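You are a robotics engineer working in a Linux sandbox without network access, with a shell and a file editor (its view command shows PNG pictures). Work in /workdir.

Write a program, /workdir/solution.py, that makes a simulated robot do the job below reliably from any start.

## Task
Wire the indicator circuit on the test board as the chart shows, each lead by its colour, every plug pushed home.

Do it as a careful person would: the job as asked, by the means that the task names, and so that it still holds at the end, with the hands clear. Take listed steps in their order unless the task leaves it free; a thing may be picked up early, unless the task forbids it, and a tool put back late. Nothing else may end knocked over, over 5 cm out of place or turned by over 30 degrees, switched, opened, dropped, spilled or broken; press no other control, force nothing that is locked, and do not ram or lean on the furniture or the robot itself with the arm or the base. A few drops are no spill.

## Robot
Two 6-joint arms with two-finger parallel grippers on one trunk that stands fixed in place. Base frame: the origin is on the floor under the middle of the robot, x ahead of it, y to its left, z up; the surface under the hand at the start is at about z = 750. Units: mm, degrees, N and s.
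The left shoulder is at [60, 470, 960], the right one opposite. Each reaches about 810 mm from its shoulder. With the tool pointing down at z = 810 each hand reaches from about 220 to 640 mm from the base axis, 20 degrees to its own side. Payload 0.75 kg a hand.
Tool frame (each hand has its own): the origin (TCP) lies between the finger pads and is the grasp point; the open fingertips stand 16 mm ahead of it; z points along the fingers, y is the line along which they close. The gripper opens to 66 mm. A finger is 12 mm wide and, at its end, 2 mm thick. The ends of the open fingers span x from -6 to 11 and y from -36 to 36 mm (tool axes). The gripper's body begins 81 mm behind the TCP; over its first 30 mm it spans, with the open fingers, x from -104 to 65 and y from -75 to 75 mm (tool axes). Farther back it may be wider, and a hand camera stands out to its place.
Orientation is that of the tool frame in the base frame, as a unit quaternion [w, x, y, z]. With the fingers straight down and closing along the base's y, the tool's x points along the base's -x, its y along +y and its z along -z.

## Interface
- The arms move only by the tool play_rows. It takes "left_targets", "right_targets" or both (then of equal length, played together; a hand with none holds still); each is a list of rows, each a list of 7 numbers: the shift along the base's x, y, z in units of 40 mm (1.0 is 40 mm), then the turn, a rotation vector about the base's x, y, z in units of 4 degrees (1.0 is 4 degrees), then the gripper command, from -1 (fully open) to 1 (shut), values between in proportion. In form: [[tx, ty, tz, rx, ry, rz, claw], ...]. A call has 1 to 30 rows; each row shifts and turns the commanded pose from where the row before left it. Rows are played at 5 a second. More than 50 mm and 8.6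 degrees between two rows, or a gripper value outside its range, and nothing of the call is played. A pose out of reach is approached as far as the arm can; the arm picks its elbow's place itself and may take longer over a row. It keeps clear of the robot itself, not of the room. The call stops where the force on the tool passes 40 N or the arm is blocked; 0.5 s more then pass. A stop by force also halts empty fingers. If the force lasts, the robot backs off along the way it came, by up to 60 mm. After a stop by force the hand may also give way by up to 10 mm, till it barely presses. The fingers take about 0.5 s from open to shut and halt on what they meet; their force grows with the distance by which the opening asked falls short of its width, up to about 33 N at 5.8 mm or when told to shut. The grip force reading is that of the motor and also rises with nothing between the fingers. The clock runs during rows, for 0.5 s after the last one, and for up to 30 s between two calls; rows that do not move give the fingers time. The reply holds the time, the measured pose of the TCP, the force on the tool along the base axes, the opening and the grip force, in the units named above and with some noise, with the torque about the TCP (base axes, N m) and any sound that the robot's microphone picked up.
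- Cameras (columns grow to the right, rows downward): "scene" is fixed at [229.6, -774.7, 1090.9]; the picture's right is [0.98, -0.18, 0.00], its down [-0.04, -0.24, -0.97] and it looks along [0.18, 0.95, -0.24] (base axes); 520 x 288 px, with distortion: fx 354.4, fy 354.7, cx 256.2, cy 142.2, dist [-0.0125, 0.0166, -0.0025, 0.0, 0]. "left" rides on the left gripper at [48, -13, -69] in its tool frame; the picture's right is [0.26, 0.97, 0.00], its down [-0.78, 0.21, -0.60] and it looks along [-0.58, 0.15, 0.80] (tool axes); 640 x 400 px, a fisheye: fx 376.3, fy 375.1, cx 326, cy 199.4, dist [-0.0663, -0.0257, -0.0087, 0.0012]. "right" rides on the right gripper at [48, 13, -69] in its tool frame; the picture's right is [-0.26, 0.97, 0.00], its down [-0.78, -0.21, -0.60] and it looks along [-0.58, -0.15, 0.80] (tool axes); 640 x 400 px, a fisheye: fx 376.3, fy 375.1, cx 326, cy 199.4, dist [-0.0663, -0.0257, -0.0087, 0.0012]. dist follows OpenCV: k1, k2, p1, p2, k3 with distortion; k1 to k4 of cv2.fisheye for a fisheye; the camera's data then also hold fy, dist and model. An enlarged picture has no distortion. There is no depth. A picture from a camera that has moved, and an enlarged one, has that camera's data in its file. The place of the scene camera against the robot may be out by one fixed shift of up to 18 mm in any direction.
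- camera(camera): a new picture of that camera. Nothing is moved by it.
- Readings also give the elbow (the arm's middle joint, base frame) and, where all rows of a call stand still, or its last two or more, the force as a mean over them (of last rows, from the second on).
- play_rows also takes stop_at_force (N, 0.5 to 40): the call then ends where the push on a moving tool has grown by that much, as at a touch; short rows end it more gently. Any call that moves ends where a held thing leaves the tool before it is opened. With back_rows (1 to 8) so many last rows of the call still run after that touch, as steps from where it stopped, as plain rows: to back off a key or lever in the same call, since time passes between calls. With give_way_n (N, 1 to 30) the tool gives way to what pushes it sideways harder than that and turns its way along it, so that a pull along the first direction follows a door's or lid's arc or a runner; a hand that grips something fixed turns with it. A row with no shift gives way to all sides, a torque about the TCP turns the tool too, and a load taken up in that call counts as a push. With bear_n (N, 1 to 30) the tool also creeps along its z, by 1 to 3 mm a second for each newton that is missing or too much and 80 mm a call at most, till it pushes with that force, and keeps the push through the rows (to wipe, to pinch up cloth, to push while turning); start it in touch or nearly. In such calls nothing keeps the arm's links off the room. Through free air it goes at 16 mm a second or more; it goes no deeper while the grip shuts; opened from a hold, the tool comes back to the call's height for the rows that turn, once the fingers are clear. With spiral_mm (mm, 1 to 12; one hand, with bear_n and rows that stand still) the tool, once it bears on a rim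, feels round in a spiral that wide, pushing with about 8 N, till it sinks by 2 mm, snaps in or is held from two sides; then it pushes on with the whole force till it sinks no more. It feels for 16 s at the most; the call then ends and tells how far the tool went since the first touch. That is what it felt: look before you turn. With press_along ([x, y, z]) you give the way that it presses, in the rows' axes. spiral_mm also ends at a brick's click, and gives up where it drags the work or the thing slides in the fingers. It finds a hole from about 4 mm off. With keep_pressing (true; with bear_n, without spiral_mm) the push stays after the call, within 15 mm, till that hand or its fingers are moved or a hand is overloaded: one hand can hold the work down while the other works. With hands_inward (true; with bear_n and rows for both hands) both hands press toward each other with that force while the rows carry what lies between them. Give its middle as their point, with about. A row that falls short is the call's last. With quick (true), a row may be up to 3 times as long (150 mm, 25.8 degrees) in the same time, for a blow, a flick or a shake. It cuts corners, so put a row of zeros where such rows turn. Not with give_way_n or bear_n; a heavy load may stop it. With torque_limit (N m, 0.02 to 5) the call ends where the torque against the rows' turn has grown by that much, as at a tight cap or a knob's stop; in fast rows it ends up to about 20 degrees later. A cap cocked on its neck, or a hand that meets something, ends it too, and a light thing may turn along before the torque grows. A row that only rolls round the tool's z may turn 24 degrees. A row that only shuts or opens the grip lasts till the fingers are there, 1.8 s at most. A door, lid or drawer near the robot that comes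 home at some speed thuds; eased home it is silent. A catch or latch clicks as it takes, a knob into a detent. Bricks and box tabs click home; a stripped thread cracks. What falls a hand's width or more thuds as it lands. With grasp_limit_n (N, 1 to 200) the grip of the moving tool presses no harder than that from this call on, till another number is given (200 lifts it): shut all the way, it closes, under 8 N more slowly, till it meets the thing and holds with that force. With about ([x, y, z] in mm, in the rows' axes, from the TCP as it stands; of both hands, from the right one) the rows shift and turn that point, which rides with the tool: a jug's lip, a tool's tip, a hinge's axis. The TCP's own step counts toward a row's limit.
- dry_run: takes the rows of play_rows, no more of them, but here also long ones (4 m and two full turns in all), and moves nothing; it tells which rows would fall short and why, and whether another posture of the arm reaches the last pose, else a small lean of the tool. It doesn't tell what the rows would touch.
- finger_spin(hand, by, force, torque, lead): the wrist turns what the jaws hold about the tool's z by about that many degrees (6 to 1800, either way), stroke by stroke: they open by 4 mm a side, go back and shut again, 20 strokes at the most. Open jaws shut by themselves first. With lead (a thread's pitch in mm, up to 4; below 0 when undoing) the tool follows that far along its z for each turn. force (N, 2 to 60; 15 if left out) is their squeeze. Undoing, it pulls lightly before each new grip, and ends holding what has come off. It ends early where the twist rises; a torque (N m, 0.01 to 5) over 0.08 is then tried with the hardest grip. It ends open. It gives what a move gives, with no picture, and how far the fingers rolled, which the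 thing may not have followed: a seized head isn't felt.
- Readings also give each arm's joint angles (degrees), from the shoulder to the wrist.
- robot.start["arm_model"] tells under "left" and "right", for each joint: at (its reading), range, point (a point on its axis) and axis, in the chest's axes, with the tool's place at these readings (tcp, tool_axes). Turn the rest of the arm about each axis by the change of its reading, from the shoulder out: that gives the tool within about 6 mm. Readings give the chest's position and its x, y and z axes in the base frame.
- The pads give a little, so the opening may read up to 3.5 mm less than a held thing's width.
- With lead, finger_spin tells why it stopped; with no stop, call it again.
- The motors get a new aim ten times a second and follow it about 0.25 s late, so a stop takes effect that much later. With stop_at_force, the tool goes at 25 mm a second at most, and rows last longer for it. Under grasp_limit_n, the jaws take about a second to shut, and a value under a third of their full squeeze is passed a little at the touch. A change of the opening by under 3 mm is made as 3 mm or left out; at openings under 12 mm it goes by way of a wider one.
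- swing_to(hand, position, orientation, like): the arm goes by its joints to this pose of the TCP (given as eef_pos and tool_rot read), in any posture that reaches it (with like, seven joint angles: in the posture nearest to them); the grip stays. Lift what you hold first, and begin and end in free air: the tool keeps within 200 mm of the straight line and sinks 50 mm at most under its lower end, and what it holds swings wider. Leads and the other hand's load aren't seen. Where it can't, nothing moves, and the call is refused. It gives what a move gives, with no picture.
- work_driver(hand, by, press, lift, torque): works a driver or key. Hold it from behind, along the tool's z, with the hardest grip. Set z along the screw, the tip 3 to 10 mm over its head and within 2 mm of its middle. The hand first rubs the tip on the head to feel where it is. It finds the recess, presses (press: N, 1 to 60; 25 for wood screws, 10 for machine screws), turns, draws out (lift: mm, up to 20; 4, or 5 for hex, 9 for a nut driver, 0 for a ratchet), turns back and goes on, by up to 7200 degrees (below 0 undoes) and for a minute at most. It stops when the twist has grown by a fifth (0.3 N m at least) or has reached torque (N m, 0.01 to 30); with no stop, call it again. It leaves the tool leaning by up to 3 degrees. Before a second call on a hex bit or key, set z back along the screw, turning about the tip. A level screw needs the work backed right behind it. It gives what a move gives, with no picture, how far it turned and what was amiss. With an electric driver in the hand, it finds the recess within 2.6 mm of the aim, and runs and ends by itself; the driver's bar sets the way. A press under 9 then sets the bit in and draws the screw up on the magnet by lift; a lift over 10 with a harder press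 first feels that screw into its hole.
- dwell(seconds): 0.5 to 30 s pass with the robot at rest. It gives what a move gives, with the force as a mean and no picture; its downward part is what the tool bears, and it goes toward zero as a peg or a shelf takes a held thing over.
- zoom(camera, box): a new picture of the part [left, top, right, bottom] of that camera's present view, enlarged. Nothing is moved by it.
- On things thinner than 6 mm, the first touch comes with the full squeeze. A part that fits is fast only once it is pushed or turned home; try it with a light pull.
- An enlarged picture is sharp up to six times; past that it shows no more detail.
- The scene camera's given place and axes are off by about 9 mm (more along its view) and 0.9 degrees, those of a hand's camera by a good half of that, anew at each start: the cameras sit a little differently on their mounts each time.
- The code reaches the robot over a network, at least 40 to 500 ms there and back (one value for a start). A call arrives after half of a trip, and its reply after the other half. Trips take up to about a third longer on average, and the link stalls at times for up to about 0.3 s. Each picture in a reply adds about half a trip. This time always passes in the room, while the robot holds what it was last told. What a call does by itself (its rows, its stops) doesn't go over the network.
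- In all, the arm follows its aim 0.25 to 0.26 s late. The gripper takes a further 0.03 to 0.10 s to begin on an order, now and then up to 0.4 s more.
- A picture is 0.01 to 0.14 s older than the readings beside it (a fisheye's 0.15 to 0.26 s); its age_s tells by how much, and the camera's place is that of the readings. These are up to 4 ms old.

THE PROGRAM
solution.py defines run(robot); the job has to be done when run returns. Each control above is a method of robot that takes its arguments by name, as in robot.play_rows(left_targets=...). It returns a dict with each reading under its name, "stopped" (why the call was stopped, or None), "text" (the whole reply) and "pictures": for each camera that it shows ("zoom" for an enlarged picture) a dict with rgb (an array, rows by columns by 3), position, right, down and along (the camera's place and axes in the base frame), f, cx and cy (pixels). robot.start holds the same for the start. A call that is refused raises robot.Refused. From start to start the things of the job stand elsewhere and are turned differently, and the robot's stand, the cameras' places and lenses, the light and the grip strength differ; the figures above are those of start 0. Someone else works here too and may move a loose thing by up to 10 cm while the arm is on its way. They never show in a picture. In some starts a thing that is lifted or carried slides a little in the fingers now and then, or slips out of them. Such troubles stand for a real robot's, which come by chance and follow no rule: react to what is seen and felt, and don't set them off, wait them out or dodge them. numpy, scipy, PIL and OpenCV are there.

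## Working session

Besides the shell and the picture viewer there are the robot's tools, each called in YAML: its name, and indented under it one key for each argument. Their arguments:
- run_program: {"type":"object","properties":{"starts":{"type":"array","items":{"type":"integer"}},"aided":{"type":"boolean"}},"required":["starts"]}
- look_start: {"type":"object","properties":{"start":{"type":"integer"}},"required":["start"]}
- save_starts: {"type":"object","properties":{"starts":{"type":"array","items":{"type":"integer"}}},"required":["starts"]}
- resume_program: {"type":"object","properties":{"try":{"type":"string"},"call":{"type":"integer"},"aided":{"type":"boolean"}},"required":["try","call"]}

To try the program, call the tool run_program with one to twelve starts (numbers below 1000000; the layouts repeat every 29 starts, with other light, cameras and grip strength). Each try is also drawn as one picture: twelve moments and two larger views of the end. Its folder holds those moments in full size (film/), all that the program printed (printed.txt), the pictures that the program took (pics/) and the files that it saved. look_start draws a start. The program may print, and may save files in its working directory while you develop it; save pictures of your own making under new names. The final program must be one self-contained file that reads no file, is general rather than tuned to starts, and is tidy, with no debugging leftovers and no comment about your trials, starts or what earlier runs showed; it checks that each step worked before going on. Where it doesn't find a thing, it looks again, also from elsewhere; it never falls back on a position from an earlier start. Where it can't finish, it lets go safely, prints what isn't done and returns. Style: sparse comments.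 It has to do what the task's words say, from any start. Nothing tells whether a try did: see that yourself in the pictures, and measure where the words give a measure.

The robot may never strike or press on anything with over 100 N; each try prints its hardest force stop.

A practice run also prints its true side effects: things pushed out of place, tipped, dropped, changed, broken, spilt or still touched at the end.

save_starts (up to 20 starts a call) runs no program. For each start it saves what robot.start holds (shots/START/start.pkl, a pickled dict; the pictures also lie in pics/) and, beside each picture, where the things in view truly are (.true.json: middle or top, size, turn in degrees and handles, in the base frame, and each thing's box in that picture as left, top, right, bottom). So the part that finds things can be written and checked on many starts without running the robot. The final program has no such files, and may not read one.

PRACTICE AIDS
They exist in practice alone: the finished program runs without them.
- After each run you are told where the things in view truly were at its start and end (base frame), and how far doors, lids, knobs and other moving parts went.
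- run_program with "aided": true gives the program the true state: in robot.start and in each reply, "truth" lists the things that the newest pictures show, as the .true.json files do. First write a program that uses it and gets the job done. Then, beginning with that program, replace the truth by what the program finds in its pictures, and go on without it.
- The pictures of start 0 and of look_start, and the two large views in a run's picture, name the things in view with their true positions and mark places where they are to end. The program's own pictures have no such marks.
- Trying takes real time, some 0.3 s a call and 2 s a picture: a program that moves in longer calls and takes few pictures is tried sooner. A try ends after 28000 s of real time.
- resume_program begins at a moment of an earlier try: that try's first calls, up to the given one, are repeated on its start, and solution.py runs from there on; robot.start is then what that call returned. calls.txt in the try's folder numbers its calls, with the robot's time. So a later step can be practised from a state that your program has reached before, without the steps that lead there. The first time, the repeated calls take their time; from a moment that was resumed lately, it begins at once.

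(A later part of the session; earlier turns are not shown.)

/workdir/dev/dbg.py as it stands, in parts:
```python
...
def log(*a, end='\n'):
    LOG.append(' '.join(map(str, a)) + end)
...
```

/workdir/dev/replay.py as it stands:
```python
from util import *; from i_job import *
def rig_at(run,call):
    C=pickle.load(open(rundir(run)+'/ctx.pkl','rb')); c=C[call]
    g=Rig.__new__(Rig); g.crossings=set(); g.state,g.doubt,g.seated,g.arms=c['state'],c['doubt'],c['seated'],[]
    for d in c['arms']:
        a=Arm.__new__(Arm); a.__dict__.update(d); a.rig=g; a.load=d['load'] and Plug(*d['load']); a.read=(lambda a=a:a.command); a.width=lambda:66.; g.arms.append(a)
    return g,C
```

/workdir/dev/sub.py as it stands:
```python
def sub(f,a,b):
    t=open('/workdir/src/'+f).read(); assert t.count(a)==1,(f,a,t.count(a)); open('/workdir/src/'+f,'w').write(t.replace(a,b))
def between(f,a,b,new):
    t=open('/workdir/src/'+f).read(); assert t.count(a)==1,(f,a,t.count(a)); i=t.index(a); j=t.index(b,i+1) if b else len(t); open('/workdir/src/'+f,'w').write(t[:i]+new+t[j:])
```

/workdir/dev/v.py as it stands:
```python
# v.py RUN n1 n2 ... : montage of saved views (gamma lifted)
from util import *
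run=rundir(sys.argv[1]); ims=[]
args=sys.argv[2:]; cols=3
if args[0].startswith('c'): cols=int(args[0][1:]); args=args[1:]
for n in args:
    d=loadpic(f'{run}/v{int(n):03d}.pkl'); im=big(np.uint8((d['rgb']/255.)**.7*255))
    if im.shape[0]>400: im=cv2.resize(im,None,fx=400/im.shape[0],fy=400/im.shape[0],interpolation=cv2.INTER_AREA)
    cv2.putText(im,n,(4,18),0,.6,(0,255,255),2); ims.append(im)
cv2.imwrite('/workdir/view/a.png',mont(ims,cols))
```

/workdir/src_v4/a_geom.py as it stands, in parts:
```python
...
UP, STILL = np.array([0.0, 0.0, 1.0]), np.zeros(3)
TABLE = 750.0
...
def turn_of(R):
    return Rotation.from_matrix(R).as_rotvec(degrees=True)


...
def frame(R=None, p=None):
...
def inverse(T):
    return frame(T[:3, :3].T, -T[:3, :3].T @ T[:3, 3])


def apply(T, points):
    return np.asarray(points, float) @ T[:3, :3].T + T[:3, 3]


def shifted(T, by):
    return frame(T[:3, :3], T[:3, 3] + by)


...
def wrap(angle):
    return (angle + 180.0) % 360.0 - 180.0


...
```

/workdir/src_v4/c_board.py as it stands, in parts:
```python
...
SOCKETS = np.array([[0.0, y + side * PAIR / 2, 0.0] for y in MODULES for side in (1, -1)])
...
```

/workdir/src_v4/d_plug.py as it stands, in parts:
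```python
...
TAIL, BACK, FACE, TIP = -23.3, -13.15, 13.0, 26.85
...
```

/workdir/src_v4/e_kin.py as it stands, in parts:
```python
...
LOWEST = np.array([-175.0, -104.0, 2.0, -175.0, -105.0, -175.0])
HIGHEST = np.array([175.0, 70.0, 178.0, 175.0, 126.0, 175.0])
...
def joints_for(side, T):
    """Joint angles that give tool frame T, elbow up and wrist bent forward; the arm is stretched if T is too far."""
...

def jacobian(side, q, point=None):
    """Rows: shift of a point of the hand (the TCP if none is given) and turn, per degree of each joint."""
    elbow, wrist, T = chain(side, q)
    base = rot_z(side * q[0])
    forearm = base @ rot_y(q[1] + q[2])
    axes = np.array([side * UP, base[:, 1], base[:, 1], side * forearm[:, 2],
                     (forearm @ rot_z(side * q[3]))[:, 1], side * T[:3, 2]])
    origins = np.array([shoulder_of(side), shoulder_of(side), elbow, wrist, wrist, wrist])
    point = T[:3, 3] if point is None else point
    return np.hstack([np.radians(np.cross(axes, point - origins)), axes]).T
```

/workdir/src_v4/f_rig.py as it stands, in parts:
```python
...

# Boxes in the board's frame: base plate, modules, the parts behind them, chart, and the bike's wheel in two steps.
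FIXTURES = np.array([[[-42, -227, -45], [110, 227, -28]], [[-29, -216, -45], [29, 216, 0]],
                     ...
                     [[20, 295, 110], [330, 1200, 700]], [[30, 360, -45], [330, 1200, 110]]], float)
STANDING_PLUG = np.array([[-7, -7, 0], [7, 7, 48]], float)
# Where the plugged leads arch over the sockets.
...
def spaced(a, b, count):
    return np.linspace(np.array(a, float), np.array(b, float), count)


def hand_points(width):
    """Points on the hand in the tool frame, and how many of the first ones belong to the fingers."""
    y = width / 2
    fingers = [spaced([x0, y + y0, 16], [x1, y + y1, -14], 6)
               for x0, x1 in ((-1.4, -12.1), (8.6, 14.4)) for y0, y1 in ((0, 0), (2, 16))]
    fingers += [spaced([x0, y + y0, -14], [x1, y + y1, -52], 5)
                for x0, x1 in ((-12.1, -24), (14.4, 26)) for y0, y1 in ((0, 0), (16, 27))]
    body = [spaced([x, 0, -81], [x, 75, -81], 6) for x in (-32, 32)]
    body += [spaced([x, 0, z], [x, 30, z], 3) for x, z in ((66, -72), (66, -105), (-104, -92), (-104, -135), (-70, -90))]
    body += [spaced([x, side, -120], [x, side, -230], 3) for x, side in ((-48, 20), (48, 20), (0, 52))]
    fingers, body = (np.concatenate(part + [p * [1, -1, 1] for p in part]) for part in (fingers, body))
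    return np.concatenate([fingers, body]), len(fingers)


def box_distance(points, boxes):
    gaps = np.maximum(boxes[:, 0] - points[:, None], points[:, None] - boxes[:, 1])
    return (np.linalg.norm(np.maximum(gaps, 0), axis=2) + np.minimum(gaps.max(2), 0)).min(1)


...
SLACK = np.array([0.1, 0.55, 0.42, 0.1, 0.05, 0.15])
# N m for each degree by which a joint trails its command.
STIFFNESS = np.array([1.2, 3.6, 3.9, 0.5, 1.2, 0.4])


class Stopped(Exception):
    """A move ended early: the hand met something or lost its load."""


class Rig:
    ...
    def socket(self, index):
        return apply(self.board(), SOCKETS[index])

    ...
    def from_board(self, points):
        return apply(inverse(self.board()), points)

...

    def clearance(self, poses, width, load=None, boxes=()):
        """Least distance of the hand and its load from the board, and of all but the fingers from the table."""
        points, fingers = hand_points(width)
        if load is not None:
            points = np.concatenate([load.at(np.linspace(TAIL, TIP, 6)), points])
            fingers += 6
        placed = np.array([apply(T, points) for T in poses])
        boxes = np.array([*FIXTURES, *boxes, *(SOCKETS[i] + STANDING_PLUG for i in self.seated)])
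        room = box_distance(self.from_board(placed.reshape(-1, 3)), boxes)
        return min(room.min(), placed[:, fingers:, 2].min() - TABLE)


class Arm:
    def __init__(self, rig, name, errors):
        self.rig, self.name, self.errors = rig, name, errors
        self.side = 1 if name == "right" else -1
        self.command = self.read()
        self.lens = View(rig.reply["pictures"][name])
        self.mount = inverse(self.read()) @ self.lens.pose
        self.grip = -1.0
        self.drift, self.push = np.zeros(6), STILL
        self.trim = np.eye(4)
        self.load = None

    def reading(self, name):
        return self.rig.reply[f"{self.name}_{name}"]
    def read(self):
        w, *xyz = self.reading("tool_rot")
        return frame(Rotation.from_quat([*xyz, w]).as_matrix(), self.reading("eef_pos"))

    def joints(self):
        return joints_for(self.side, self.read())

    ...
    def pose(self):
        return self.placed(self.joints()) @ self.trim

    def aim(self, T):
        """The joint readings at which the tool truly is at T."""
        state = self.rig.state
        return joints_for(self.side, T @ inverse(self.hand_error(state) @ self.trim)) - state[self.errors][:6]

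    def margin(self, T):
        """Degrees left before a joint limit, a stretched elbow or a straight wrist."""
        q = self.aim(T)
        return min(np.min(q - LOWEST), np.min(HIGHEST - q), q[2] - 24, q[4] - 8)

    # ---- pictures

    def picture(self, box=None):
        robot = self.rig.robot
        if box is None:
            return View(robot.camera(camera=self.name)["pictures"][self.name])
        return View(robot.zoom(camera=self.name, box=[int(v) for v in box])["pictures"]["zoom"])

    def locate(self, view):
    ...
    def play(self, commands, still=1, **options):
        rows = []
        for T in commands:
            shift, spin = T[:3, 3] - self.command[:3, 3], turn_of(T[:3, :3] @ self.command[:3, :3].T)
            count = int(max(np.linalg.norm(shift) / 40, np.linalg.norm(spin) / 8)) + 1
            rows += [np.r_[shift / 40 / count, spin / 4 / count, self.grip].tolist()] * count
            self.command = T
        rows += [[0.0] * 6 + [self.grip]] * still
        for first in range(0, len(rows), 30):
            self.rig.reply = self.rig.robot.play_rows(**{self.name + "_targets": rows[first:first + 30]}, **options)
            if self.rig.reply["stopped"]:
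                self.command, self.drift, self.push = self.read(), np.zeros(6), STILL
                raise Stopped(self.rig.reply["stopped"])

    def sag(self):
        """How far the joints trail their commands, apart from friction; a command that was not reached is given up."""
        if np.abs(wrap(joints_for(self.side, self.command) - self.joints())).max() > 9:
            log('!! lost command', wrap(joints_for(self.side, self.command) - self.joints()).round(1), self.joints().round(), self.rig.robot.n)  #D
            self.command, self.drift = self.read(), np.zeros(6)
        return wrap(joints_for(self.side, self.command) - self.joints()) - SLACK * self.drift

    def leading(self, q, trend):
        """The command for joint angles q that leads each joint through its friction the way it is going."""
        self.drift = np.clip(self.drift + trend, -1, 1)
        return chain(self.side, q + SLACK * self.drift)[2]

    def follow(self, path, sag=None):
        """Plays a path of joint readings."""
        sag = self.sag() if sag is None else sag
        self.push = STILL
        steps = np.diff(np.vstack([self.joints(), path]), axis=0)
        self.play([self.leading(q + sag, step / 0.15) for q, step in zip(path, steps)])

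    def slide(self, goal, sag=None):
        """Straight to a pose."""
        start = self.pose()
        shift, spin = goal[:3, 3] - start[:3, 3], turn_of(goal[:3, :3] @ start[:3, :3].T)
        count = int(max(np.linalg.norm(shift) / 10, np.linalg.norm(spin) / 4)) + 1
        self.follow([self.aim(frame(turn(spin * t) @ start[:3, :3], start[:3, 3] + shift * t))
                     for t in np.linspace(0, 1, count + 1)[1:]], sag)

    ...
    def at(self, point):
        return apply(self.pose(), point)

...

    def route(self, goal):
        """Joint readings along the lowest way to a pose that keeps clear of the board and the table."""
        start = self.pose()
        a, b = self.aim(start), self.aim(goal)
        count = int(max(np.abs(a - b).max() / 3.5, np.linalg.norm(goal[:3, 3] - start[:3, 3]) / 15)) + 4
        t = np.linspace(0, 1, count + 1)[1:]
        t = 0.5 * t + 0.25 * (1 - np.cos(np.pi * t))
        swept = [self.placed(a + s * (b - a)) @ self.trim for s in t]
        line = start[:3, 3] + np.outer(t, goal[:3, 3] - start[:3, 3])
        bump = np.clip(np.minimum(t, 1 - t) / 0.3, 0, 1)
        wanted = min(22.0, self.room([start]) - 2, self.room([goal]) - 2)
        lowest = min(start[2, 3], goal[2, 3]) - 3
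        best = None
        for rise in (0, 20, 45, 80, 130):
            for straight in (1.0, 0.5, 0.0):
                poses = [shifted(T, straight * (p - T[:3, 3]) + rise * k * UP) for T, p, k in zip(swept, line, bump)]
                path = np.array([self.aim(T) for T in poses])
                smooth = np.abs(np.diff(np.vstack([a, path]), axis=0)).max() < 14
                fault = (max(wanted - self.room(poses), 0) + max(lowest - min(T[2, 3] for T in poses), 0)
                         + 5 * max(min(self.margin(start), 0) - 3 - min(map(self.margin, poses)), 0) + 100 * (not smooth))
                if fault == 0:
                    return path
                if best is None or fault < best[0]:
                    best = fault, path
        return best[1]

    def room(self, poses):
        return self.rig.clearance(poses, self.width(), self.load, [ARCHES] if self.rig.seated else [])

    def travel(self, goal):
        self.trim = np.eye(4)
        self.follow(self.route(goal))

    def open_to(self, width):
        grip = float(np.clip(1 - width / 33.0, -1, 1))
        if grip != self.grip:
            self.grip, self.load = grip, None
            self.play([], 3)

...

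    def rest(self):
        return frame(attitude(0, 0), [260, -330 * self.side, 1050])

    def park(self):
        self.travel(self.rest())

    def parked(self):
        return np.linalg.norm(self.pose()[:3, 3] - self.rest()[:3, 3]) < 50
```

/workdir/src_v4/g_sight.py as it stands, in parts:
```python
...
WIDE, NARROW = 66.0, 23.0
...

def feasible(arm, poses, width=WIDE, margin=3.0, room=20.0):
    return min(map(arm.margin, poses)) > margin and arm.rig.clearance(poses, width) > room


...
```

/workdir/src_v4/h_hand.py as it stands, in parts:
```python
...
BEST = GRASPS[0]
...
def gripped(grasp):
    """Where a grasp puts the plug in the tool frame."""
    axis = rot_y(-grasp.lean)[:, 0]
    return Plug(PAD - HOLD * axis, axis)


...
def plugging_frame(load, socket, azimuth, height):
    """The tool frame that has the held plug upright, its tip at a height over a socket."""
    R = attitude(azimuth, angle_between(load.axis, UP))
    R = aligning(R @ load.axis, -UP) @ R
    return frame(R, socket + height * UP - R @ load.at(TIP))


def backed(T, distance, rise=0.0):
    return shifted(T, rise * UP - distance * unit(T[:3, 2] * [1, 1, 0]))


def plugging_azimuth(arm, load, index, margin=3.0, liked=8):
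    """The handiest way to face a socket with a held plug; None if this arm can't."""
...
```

```bash
cd /workdir && grep -n -A42 '== red \[365. 136' runs/036_start26/log.txt | cut -c1-170 | grep -v touch | head -24; grep -n -B22 -A3 '!! again 800' runs/036_start26/log.txt | cut -c1-190;  grep -n -B30 '!! again 1078' runs/036_start26/log.txt | cut -c1-190
```

```text
212:== red [365. 136. 752.] 98 0 left 0.1 581
213-seen 143 [364.34 138.19 756.98] [-0.12  0.99 -0.1 ] 1.0 (array([361., 136., 756.]), 90)
214-close 144 [364.3  137.51 758.51] [-0.12  0.99 -0.  ] 0.88
215-close 145 [364.76 135.98 758.58] [-0.13  0.99 -0.  ] 0.88
216-close 146 [364.5  136.71 758.34] [-0.13  0.99  0.01] 0.88
217-grasp Grasp(cost=0.0, lean=38, skew=0)
219-down [-0.6   0.66  0.02]
220-held 147 11.2 [-1.3 -1.6 35.5] 0.96 601
221-== lift out red left [366. 203. 756.] [ 368. -147.  756.] 2.3 601
223-plugs red [([326.0, 119.0, 747.0], 103, 0.98), ([463.0, -104.0, 753.0], 51, 0.96)] ['g<y']
224-== red [ 463. -104.  753.] 51 4 right 2.0 636
225-seen 155 [ 462.99 -101.12  755.69] [ 0.57  0.81 -0.13] 1.0 (array([ 459., -104.,  756.]), 90)
226-!! lost command [ -0.7   0.1   1.7  10.7  -0.9 -11.7] [ 35.  26. 111.  54.  18. 109.] 639
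227-close 156 [ 463.12 -102.28  758.  ] [ 0.57  0.82 -0.07] 0.88
228-close 157 [ 462.81 -102.61  758.61] [ 0.58  0.81 -0.06] 0.88
229-close 158 [ 462.94 -102.52  757.33] [ 0.58  0.81 -0.01] 0.98
230-grasp Grasp(cost=0.591715976331361, lean=38, skew=10)
232-down [0.69 1.31 3.85]
233-held 159 10.8 [-0.6 -5.1 37.3] 0.95 655
234-== regrip red [427. -96. 756.] 66 655
236-   lean 38 [3.8 1.2 2.2]
237-close 160 [427.55 -96.86 757.5 ] [0.38 0.92 0.08] 1.0
238-close 161 [427.29 -96.75 757.58] [0.38 0.92 0.09] 1.0
240-down [-0.16  1.5   0.99]
264-grasp Grasp(cost=0.0, lean=38, skew=0)
265-touch [12.3 10.6  7.8  4.5  3.7  3.7  3.7] [-7.8, -10.0, 8.3]
266-down [ 0.69 -0.71 -0.3 ]
267-held 180 10.8 [-3.3 -2.  38.2] 0.92 737
268-182 c741 tip [-56.1 -36.1  24.1] mid [-54.6 -35.5] load [ 4.   0.  13.7] 54.2 0.74 244/278 ([469, 77, 842], 1)
269-   free [-3.  -1.4 38.2] 0.87 kept 0.9
270-184 c744 tip [ 1.9 -0.7 11.1] mid [ 1.9 -0.6] load [ 3.9 -0.  13.6] 54.1 0.9 142/157 ([526, 112, 828], 3)
271-   dab [ 2.3 -2.1  1.2] [ 2.6 -0.5  0.8] [ 3.6 -0.2  0.6]
272-   read gap 14.4
273-186 c752 tip [3.8 0.4 0.5] mid [3.1 0.2] load [ 3.8 -0.1 13.5] 54.2 0.85 145/168 ([527, 112, 818], 2)
274-   farther 1.4
275-   dab [ 2.4 -2.   0. ] [ 2.3 -0.8 -0. ] [ 2.6 -0.8 -0. ]
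276-   dab [-0.7 -0.6 -0.1] [-0.7  1.2 -0. ] [-0.2  0.2 -0.9] [-0.4  0.1 -1. ] [-0.5 -0.1 -1. ] [-0.5 -0.3 -0.9]
277-   dab [-1.7 -0.6 -2.4] [-1.8  0.5 -1.9] [-1.4  0.5 -2. ] [-1.2  0.4 -1.8] [-1.4  0.2 -1.9] [-1.8  0.3 -2.1]
278-   dab [-3.8 -0.1 -2.4] [-2.4  0.  -2.2] [-2.3 -0.1 -2.1] [-2.6 -0.4 -2.2] [-2.8 -0.6 -2.3] [-4.  -1.5 -3.2]
279-   read gap 10.5
280-188 c787 tip [-4.2  0.1 -1.3] mid [-1.3 -3.2] load [ 1.9 -0.6 13.1] 54.2 0.53 157/200 ([521, 109, 816], 23)
281-   dab [-4.7 -0.2 -2.4] [-3.9  0.2 -2.4] [-4.6 -0.  -2.7] [-5.3 -0.8 -3.2] [-6.6 -1.5 -4.5]
282-   press [0. 0.] 10 gap 2.6 [-9.3 -4.5] [-0.8  0.3 -0.4] [-8.9, -11.1, 14.7] 
283-   press [0. 0.] 14 gap -4.5 [-13.1  -7.2] [ 0.3  1.1 -0.5] [3.7, 5.9, 9.6] 
284-   read gap -4.5
285-190 c799 tip [-14.   -7.6 -21. ] mid [-13.5  -7.7] load [ 4.  -0.6 14.6] 54.2 0.14 119/143 ([511, 105, 804], 68)
286:!! again 800
287-load? 192 10.8 [13.1  4.1 26.1] 0.21
288-load? 193 10.8 [13.3  3.9 25.1] 0.26
289-!! red a red plug is not properly in the fingers 808
360-   dab [ 1.5 -0.2  3.7] [ 1.7 -0.9  0.6] [ 2.5 -1.4  0.6]
361-   read gap 14.4
362-242 c1040 tip [ 2.4 -1.7  0.5] mid [ 2.1 -1.3] load [ 0.2 -0.1 11.7] 54.8 0.62 220/288 ([525, -49, 818], 1)
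363-   farther 1.3
364-   dab [ 2.6 -2.6  0.9] [ 3.3 -2.6  0.2] [ 3.6 -2.1  0. ]
365-   dab [ 0.5 -0.2  3.6] [-0.  -0.1 -1.8] [-0.3 -0.4 -3.9] [-0.2 -0.5 -7.3]
366-   press [0. 0.] 14 gap 4.6 [ 1.3 -0.4] [ 0.8  0.6 -0.8] [3.1, 5.3, 12.9] 
367-   press [0. 0.] 14 gap 2.7 [ 1.6 -0.5] [ 0.3  0.4 -0.5] [-2.5, -1.5, 21.2] 
368-   press [0. 0.] 14 gap 2.5 [ 1.7 -0.5] [ 0.5  0.2 -0.6] [-2.2, -0.6, 22.0] 
369-   press [2. 0.] 15 gap 2.4 [ 1.5 -0.1] [-0.2  1.9 -0.9] [-9.8, -7.2, 23.4] 
370-   press [-2.  0.] 16 gap 2.3 [ 2.1 -0.4] [ 1.1 -1.6 -0.5] [4.3, 4.6, 21.6] 
371-   press [0. 2.] 17 gap 2.0 [ 2.  -0.3] [-1.   0.3 -0.8] [-9.9, -12.2, 27.9] 
372-   press [ 0. -2.] 18 gap 2.0 [ 1.6 -0. ] [ 2.3  0.7 -0.8] [3.1, 7.2, 19.6] 
373-   press [4. 1.] 19 gap 1.5 [ 0.5 -0.4] [-1.2  4.3 -0.6] [-13.3, -12.0, 28.4] 
374-   read gap 1.5
375-244 c1063 tip [  0.2  -0.1 -11.7] mid [2.3 0.1] load [-0.6 -0.2 12.1] 54.8 0.54 205/287 ([524, -48, 806], 3)
376-   press [0. 0.] 14 gap 2.0 [ 0.7 -0. ] [ 0.2 -0.  -0.3] [-0.1, 1.5, 20.4] 
377-   press [2. 0.] 15 gap 1.7 [1.1 0. ] [-0.2  1.8 -0.5] [-9.8, -7.0, 23.9] 
378-   press [-2.  0.] 16 gap 1.9 [1.2 0.1] [ 1.1 -1.6 -0.5] [1.8, 2.5, 23.6] 
379-   press [0. 2.] 17 gap 1.9 [ 1.  -0.2] [-1.   0.2 -0.7] [-11.0, -11.9, 26.3] 
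380-   press [ 0. -2.] 18 gap 2.1 [0.9 0.4] [ 2.6  0.7 -0.7] [4.4, 9.5, 17.9] 
381-   press [4. 1.] 19 gap 1.4 [ 0.7 -0.2] [-1.5  4.2 -0.7] [-13.7, -12.5, 28.8] 
382-   press [4. 1.] 14 gap 1.4 [ 0.6 -0.2] [-1.4  4.2 -0.8] [-5.9, -2.6, 21.8] 
383-   read gap 1.4
384-246 c1072 tip [  0.3  -0.1 -12. ] mid [2.3 0.3] load [-0.8 -0.2 11.9] 54.8 0.48 204/287 ([524, -48, 806], 3)
385-   press [4. 1.] 14 gap 1.7 [ 0.4 -0.2] [-1.5  3.7 -0.7] [-4.5, -1.7, 22.1] 
386-   press [6. 1.] 15 gap 1.7 [-0.2 -0.2] [-2.2  5.9 -0.8] [-14.1, -9.7, 25.4] 
387-   press [2. 1.] 16 gap 1.6 [0.5 0.1] [-1.1  1.7 -0.6] [-1.3, 2.3, 24.8] 
388-   read gap 1.6
389-248 c1077 tip [  1.2  -0.2 -12.2] mid [2.  0.1] load [-1.  -0.2 11.8] 54.8 0.53 185/286 ([523, -48, 806], 1)
390:!! again 1078
```

```bash
cd /workdir/dev && python3 v.py 36/26 c4 147 148 149 150 186 188 241 242 243 244 245 248; grep -n -B12 'c1040' ../runs/036_start26/log.txt | cut -c1-170
```

```text
350-== regrip green [ 408. -137.  756.] -76 1003
351-touch [26.5 23.  22.1 19.5 19.2 18.1 17.2 14.1 12.9 12.9 12.8] [4.0, 6.5, 9.1]
352-   lean 38 [ 0.3 -0.  -1.1]
353-close 235 [ 407.9  -134.8   757.35] [ 0.3  -0.95 -0.07] 0.79
354-touch [6.6 5.6 4.5 4.5 4.6] [2.3, 3.3, 6.8]
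355-down [ 1.12 -0.87  0.44]
356-held 236 10.8 [ 0.8 -2.8 35.5] 0.97 1025
357-238 c1029 tip [-79.1 -12.5  12.9] mid [-77.3 -12.9] load [ 0.4 -0.1 11.8] 54.8 0.88 317/422 ([445, -61, 831], 3)
358-   free [ 1.1 -1.9 35.2] 0.71 kept 0.71
359-240 c1032 tip [-0.6 -0.3 15.4] mid [-0.4 -0.4] load [ 0.3 -0.1 11.8] 54.8 0.71 174/251 ([522, -48, 833], 1)
360-   dab [ 1.5 -0.2  3.7] [ 1.7 -0.9  0.6] [ 2.5 -1.4  0.6]
361-   read gap 14.4
362:242 c1040 tip [ 2.4 -1.7  0.5] mid [ 2.1 -1.3] load [ 0.2 -0.1 11.7] 54.8 0.62 220/288 ([525, -49, 818], 1)
```

View /workdir/view/a.png

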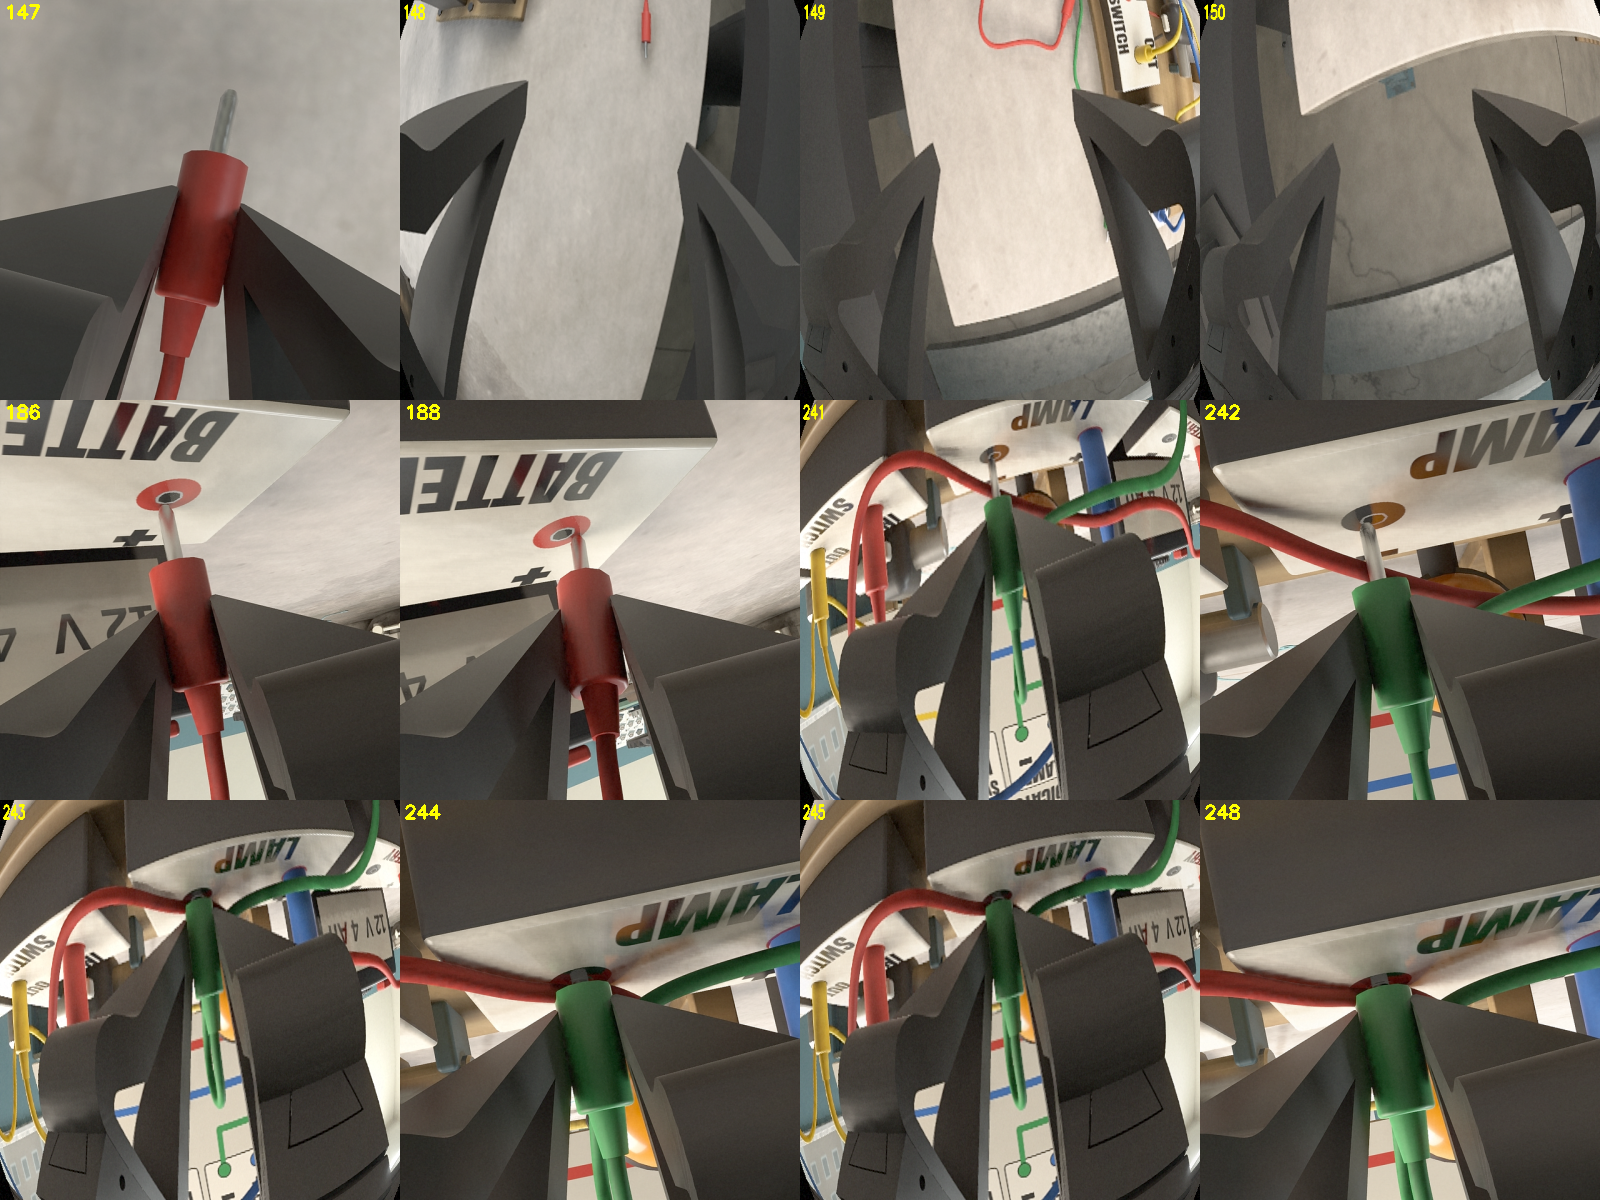

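```bash
cd /workdir/dev
cat > ed1.py <<'E'
from sub import *
f='f_rig.py'
between(f,"# Boxes in the board's frame","STANDING_PLUG",'''# Boxes in the board's frame: base plate, modules, the parts behind them, chart, and the bike in three steps.
FIXTURES = np.array([[[-42, -227, -45], [110, 227, -28]], [[-29, -216, -45], [29, 216, 0]],
                     [[40, -227, -45], [112, 227, 60]], [[115, -245, -45], [330, 245, 330]],
                     [[-20, 295, 190], [330, 1200, 700]], [[0, 335, 60], [330, 1200, 190]],
                     [[5, 400, -45], [330, 1200, 60]]], float)
# The robot's own stand, in the base frame.
STAND = np.array([[[-400, -800, 0], [184, 800, 842]]], float)
''')
between(f,"    body = [spaced([x, 0, -81]","    fingers, body = (np",'''    body = [spaced([x, 0, -81], [x, 75, -81], 6) for x in (-32, 32)]
    body += [spaced([x, 0, z], [x, 24, z], 3) for x, z in ((66, -72), (66, -88), (66, -105), (-64, -110), (-82, -103),
                                                           (-101, -95), (-105, -104), (-109, -113), (-113, -122), (-98, -138))]
    body += [spaced([x, side, -120], [x, side, -230], 3) for x, side in ((-48, 20), (48, 20), (0, 52))]
''')
between(f,"    def clearance(self","class Arm",'''    def clearance(self, poses, width, load=None, boxes=()):
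        """For each pose, how far the hand and its load are from the fixtures, and all but the fingers from the table."""
        points, fingers = hand_points(width)
        if load is not None:
            points = np.concatenate([load.at(np.linspace(TAIL, TIP, 6)), points])
            fingers += 6
        placed = np.concatenate([apply(T, points) for T in poses])
        boxes = np.array([*FIXTURES, *boxes, *(SOCKETS[i] + STANDING_PLUG for i in self.seated)])
        room = np.minimum(box_distance(self.from_board(placed), boxes), box_distance(placed, STAND)).reshape(len(poses), -1)
        body = np.minimum(room, placed[:, 2].reshape(room.shape) - TABLE)[:, fingers:]
        return np.minimum(room.min(1), body.min(1) - 5)


''')
sub(f,'''        self.trim = np.eye(4)
        self.load = None
''','''        self.trim = np.eye(4)
        self.load = None
        self.resting_sag, self.jolted = np.zeros(6), False
''')
sub(f,'''                self.command, self.drift, self.push = self.read(), np.zeros(6), STILL
''','''                self.command, self.drift, self.push, self.jolted = self.read(), np.zeros(6), STILL, True
''')
between(f,"    def sag(self)","    def leading",'''    def sag(self):
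        """How far the joints trail their commands, apart from friction; none if the command is out of reach."""
        off = inverse(self.read()) @ self.command
        if np.linalg.norm(off[:3, 3]) > 30 or np.linalg.norm(turn_of(off[:3, :3])) > 9:
            log('!! lost command', wrap(joints_for(self.side, self.command) - self.joints()).round(1), self.joints().round(), self.rig.robot.n)  #D
            return np.zeros(6)
        return wrap(joints_for(self.side, self.command) - self.joints()) - SLACK * self.drift

''')
between(f,"    def follow(self","    def slide",'''    def follow(self, path, sags):
        """Plays a path of joint readings."""
        self.push = STILL
        steps = np.diff(np.vstack([self.joints(), path]), axis=0)
        self.play([self.leading(q, step / 0.15) for q, step in zip(np.add(path, sags), steps)])

''')
sub(f,"for t in np.linspace(0, 1, count + 1)[1:]], sag)","for t in np.linspace(0, 1, count + 1)[1:]], self.sag() if sag is None else sag)")
between(f,"    def route(self","    def room(",'''    def route(self, goal):
        """Joint readings along the shortest way to a pose that keeps clear of the fixtures and the table."""
        start = self.pose()
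        a, b = self.aim(start), self.aim(goal)
        count = int(max(np.abs(a - b).max() / 3.5, np.linalg.norm(goal[:3, 3] - start[:3, 3]) / 15)) + 4
        t = np.linspace(0, 1, count + 1)[1:]
        t = 0.5 * t + 0.25 * (1 - np.cos(np.pi * t))
        swept = [self.placed(a + s * (b - a)) @ self.trim for s in t]
        line = start[:3, 3] + np.outer(t, goal[:3, 3] - start[:3, 3])
        bump = np.clip(np.minimum(t, 1 - t) / 0.3, 0, 1)
        first, last = self.room([start, goal]) - 2
        wanted = np.minimum(np.minimum(first + 2 * count * t, last + 2 * count * (1 - t)), 22)
        lowest = min(start[2, 3], goal[2, 3]) - 3
        best = None
        for bulge in BULGES:
            for straight in (1.0, 0.5, 0.0):
                poses = [shifted(T, straight * (p - T[:3, 3]) + k * bulge) for T, p, k in zip(swept, line, bump)]
                path = np.array([self.aim(T) for T in poses])
                smooth = np.abs(np.diff(np.vstack([a, path]), axis=0)).max() < 14
                fault = (max(np.max(wanted - self.room(poses)), 0) + max(lowest - min(T[2, 3] for T in poses), 0)
                         + 5 * max(min(leeway(a), 0) - 3 - min(map(leeway, path)), 0) + 100 * (not smooth))
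                if fault == 0:
                    return path
                if best is None or fault < best[0]:
                    best = fault, path
        if best[0] > 5: log('!! route', self.name, round(best[0]), start[:3, 3].round(), goal[:3, 3].round(), self.rig.robot.n)  #D
        return best[1]

''')
between(f,"    def travel(self","    def open_to",'''    def travel(self, goal):
        self.trim = np.eye(4)
        path, sag = self.route(goal), self.sag()
        self.follow(path, np.linspace(sag, np.clip(sag, -2.5, 2.5), len(path)))

''')
between(f,"    def margin(self","    # ---- pictures",'''    def margin(self, T):
        return leeway(self.aim(T))

''')
sub(f,'''class Stopped(''','''# Detours to try, up and toward the robot.
BULGES = sorted((np.array([-back, 0.0, rise]) for rise in (0, 20, 45, 80, 130) for back in (0, 35, 70)), key=np.linalg.norm)


class Stopped(''')
sub(f,"1.2, 0.4])\n\n\n# Detours","1.2, 0.4])\n# Detours")
between(f,"    def park(self","    def parked",'''    def park(self):
        """Goes to the resting place. A stop blurs the commanded pose; here it is known again from the usual sag."""
        self.travel(self.rest())
        log('   parked', self.name, self.jolted, self.sag().round(1))  #D
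        if self.jolted:
            self.command, self.jolted = self.leading(self.joints() + self.resting_sag, 0), False
        self.resting_sag = self.sag()

''')
sub(f,'''    def rest(self):''','''    def squeeze(self, force):
        self.play([], 4, grasp_limit_n=force)

    def rest(self):''')
sub('e_kin.py','''def jacobian(''','''def leeway(q):
    """Degrees left before a joint limit, a stretched elbow or a straight wrist."""
    return min(np.min(q - LOWEST), np.min(HIGHEST - q), q[2] - 24, q[4] - 8)


def jacobian(''')
sub('g_sight.py',"arm.rig.clearance(poses, width) > room","arm.rig.clearance(poses, width).min() > room")
sub('g_sight.py',"def feasible(arm, poses, width=WIDE, margin=3.0, room=20.0)","def feasible(arm, poses, width=WIDE, margin=3.0, room=16.0)")
E
python3 ed1.py && cat > t3.py <<'E'
from replay import *
g,C=rig_at('36/17',324); g.seated={}
for a in g.arms: a.trim=np.eye(4)
g.state[4:]=0
for y in (-125,-80,-30,20,68):
    g.state[:4]=523,y,793,0
    for arm in g.arms:
        row=[]
        for i in range(8):
            best=[]
            for az in range(-30,56,5):
                home=plugging_frame(gripped(BEST),g.socket(i),az*arm.side,FACE-TIP); P=[home,shifted(home,35*UP),backed(home,70,28)]
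                if feasible(arm,P,NARROW,0,1): best.append((min(map(arm.margin,P)),az))
            az=plugging_azimuth(arm,gripped(BEST),i)
            row.append('%4s/%-8s'%('-' if az is None else int(az*arm.side),'' if not best else '%d@%d'%max(best)))
        print(y,arm.name[0],*row)
E
python3 t3.py
```

```text
-125 r   15/12@30      10/17@20      10/23@10      10/26@5       10/30@-5      10/32@-15     10/35@-20     10/36@-30  
-125 l   10/24@5       10/21@15      10/14@25      25/8@35        -/            -/            -/            -/        
-80 r   40/4@40       15/12@30      10/19@20      10/23@10      10/27@0       10/30@-5      10/34@-15     10/34@-20  
-80 l   10/27@0       10/23@10      10/19@20      10/14@25      40/4@40        -/            -/            -/        
-30 r    -/           40/4@40       10/13@25      10/19@20      10/24@10      10/27@0       10/31@-10     10/33@-15  
-30 l   10/30@-5      10/28@0       10/23@10      10/18@15      10/13@30      35/5@40        -/            -/        
20 r    -/            -/           30/6@35       10/13@30      10/20@15      10/24@10      10/29@0       10/30@-10  
20 l   10/32@-15     10/30@-5      10/26@0       10/24@10      10/18@20      10/13@30       -/2@45        -/        
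68 r    -/            -/            -/           30/6@35       10/16@25      10/20@15      10/25@5       10/29@0    
68 l   10/35@-20     10/32@-15     10/30@-5      10/26@0       10/22@10      10/18@20      20/10@30       -/2@45    
```

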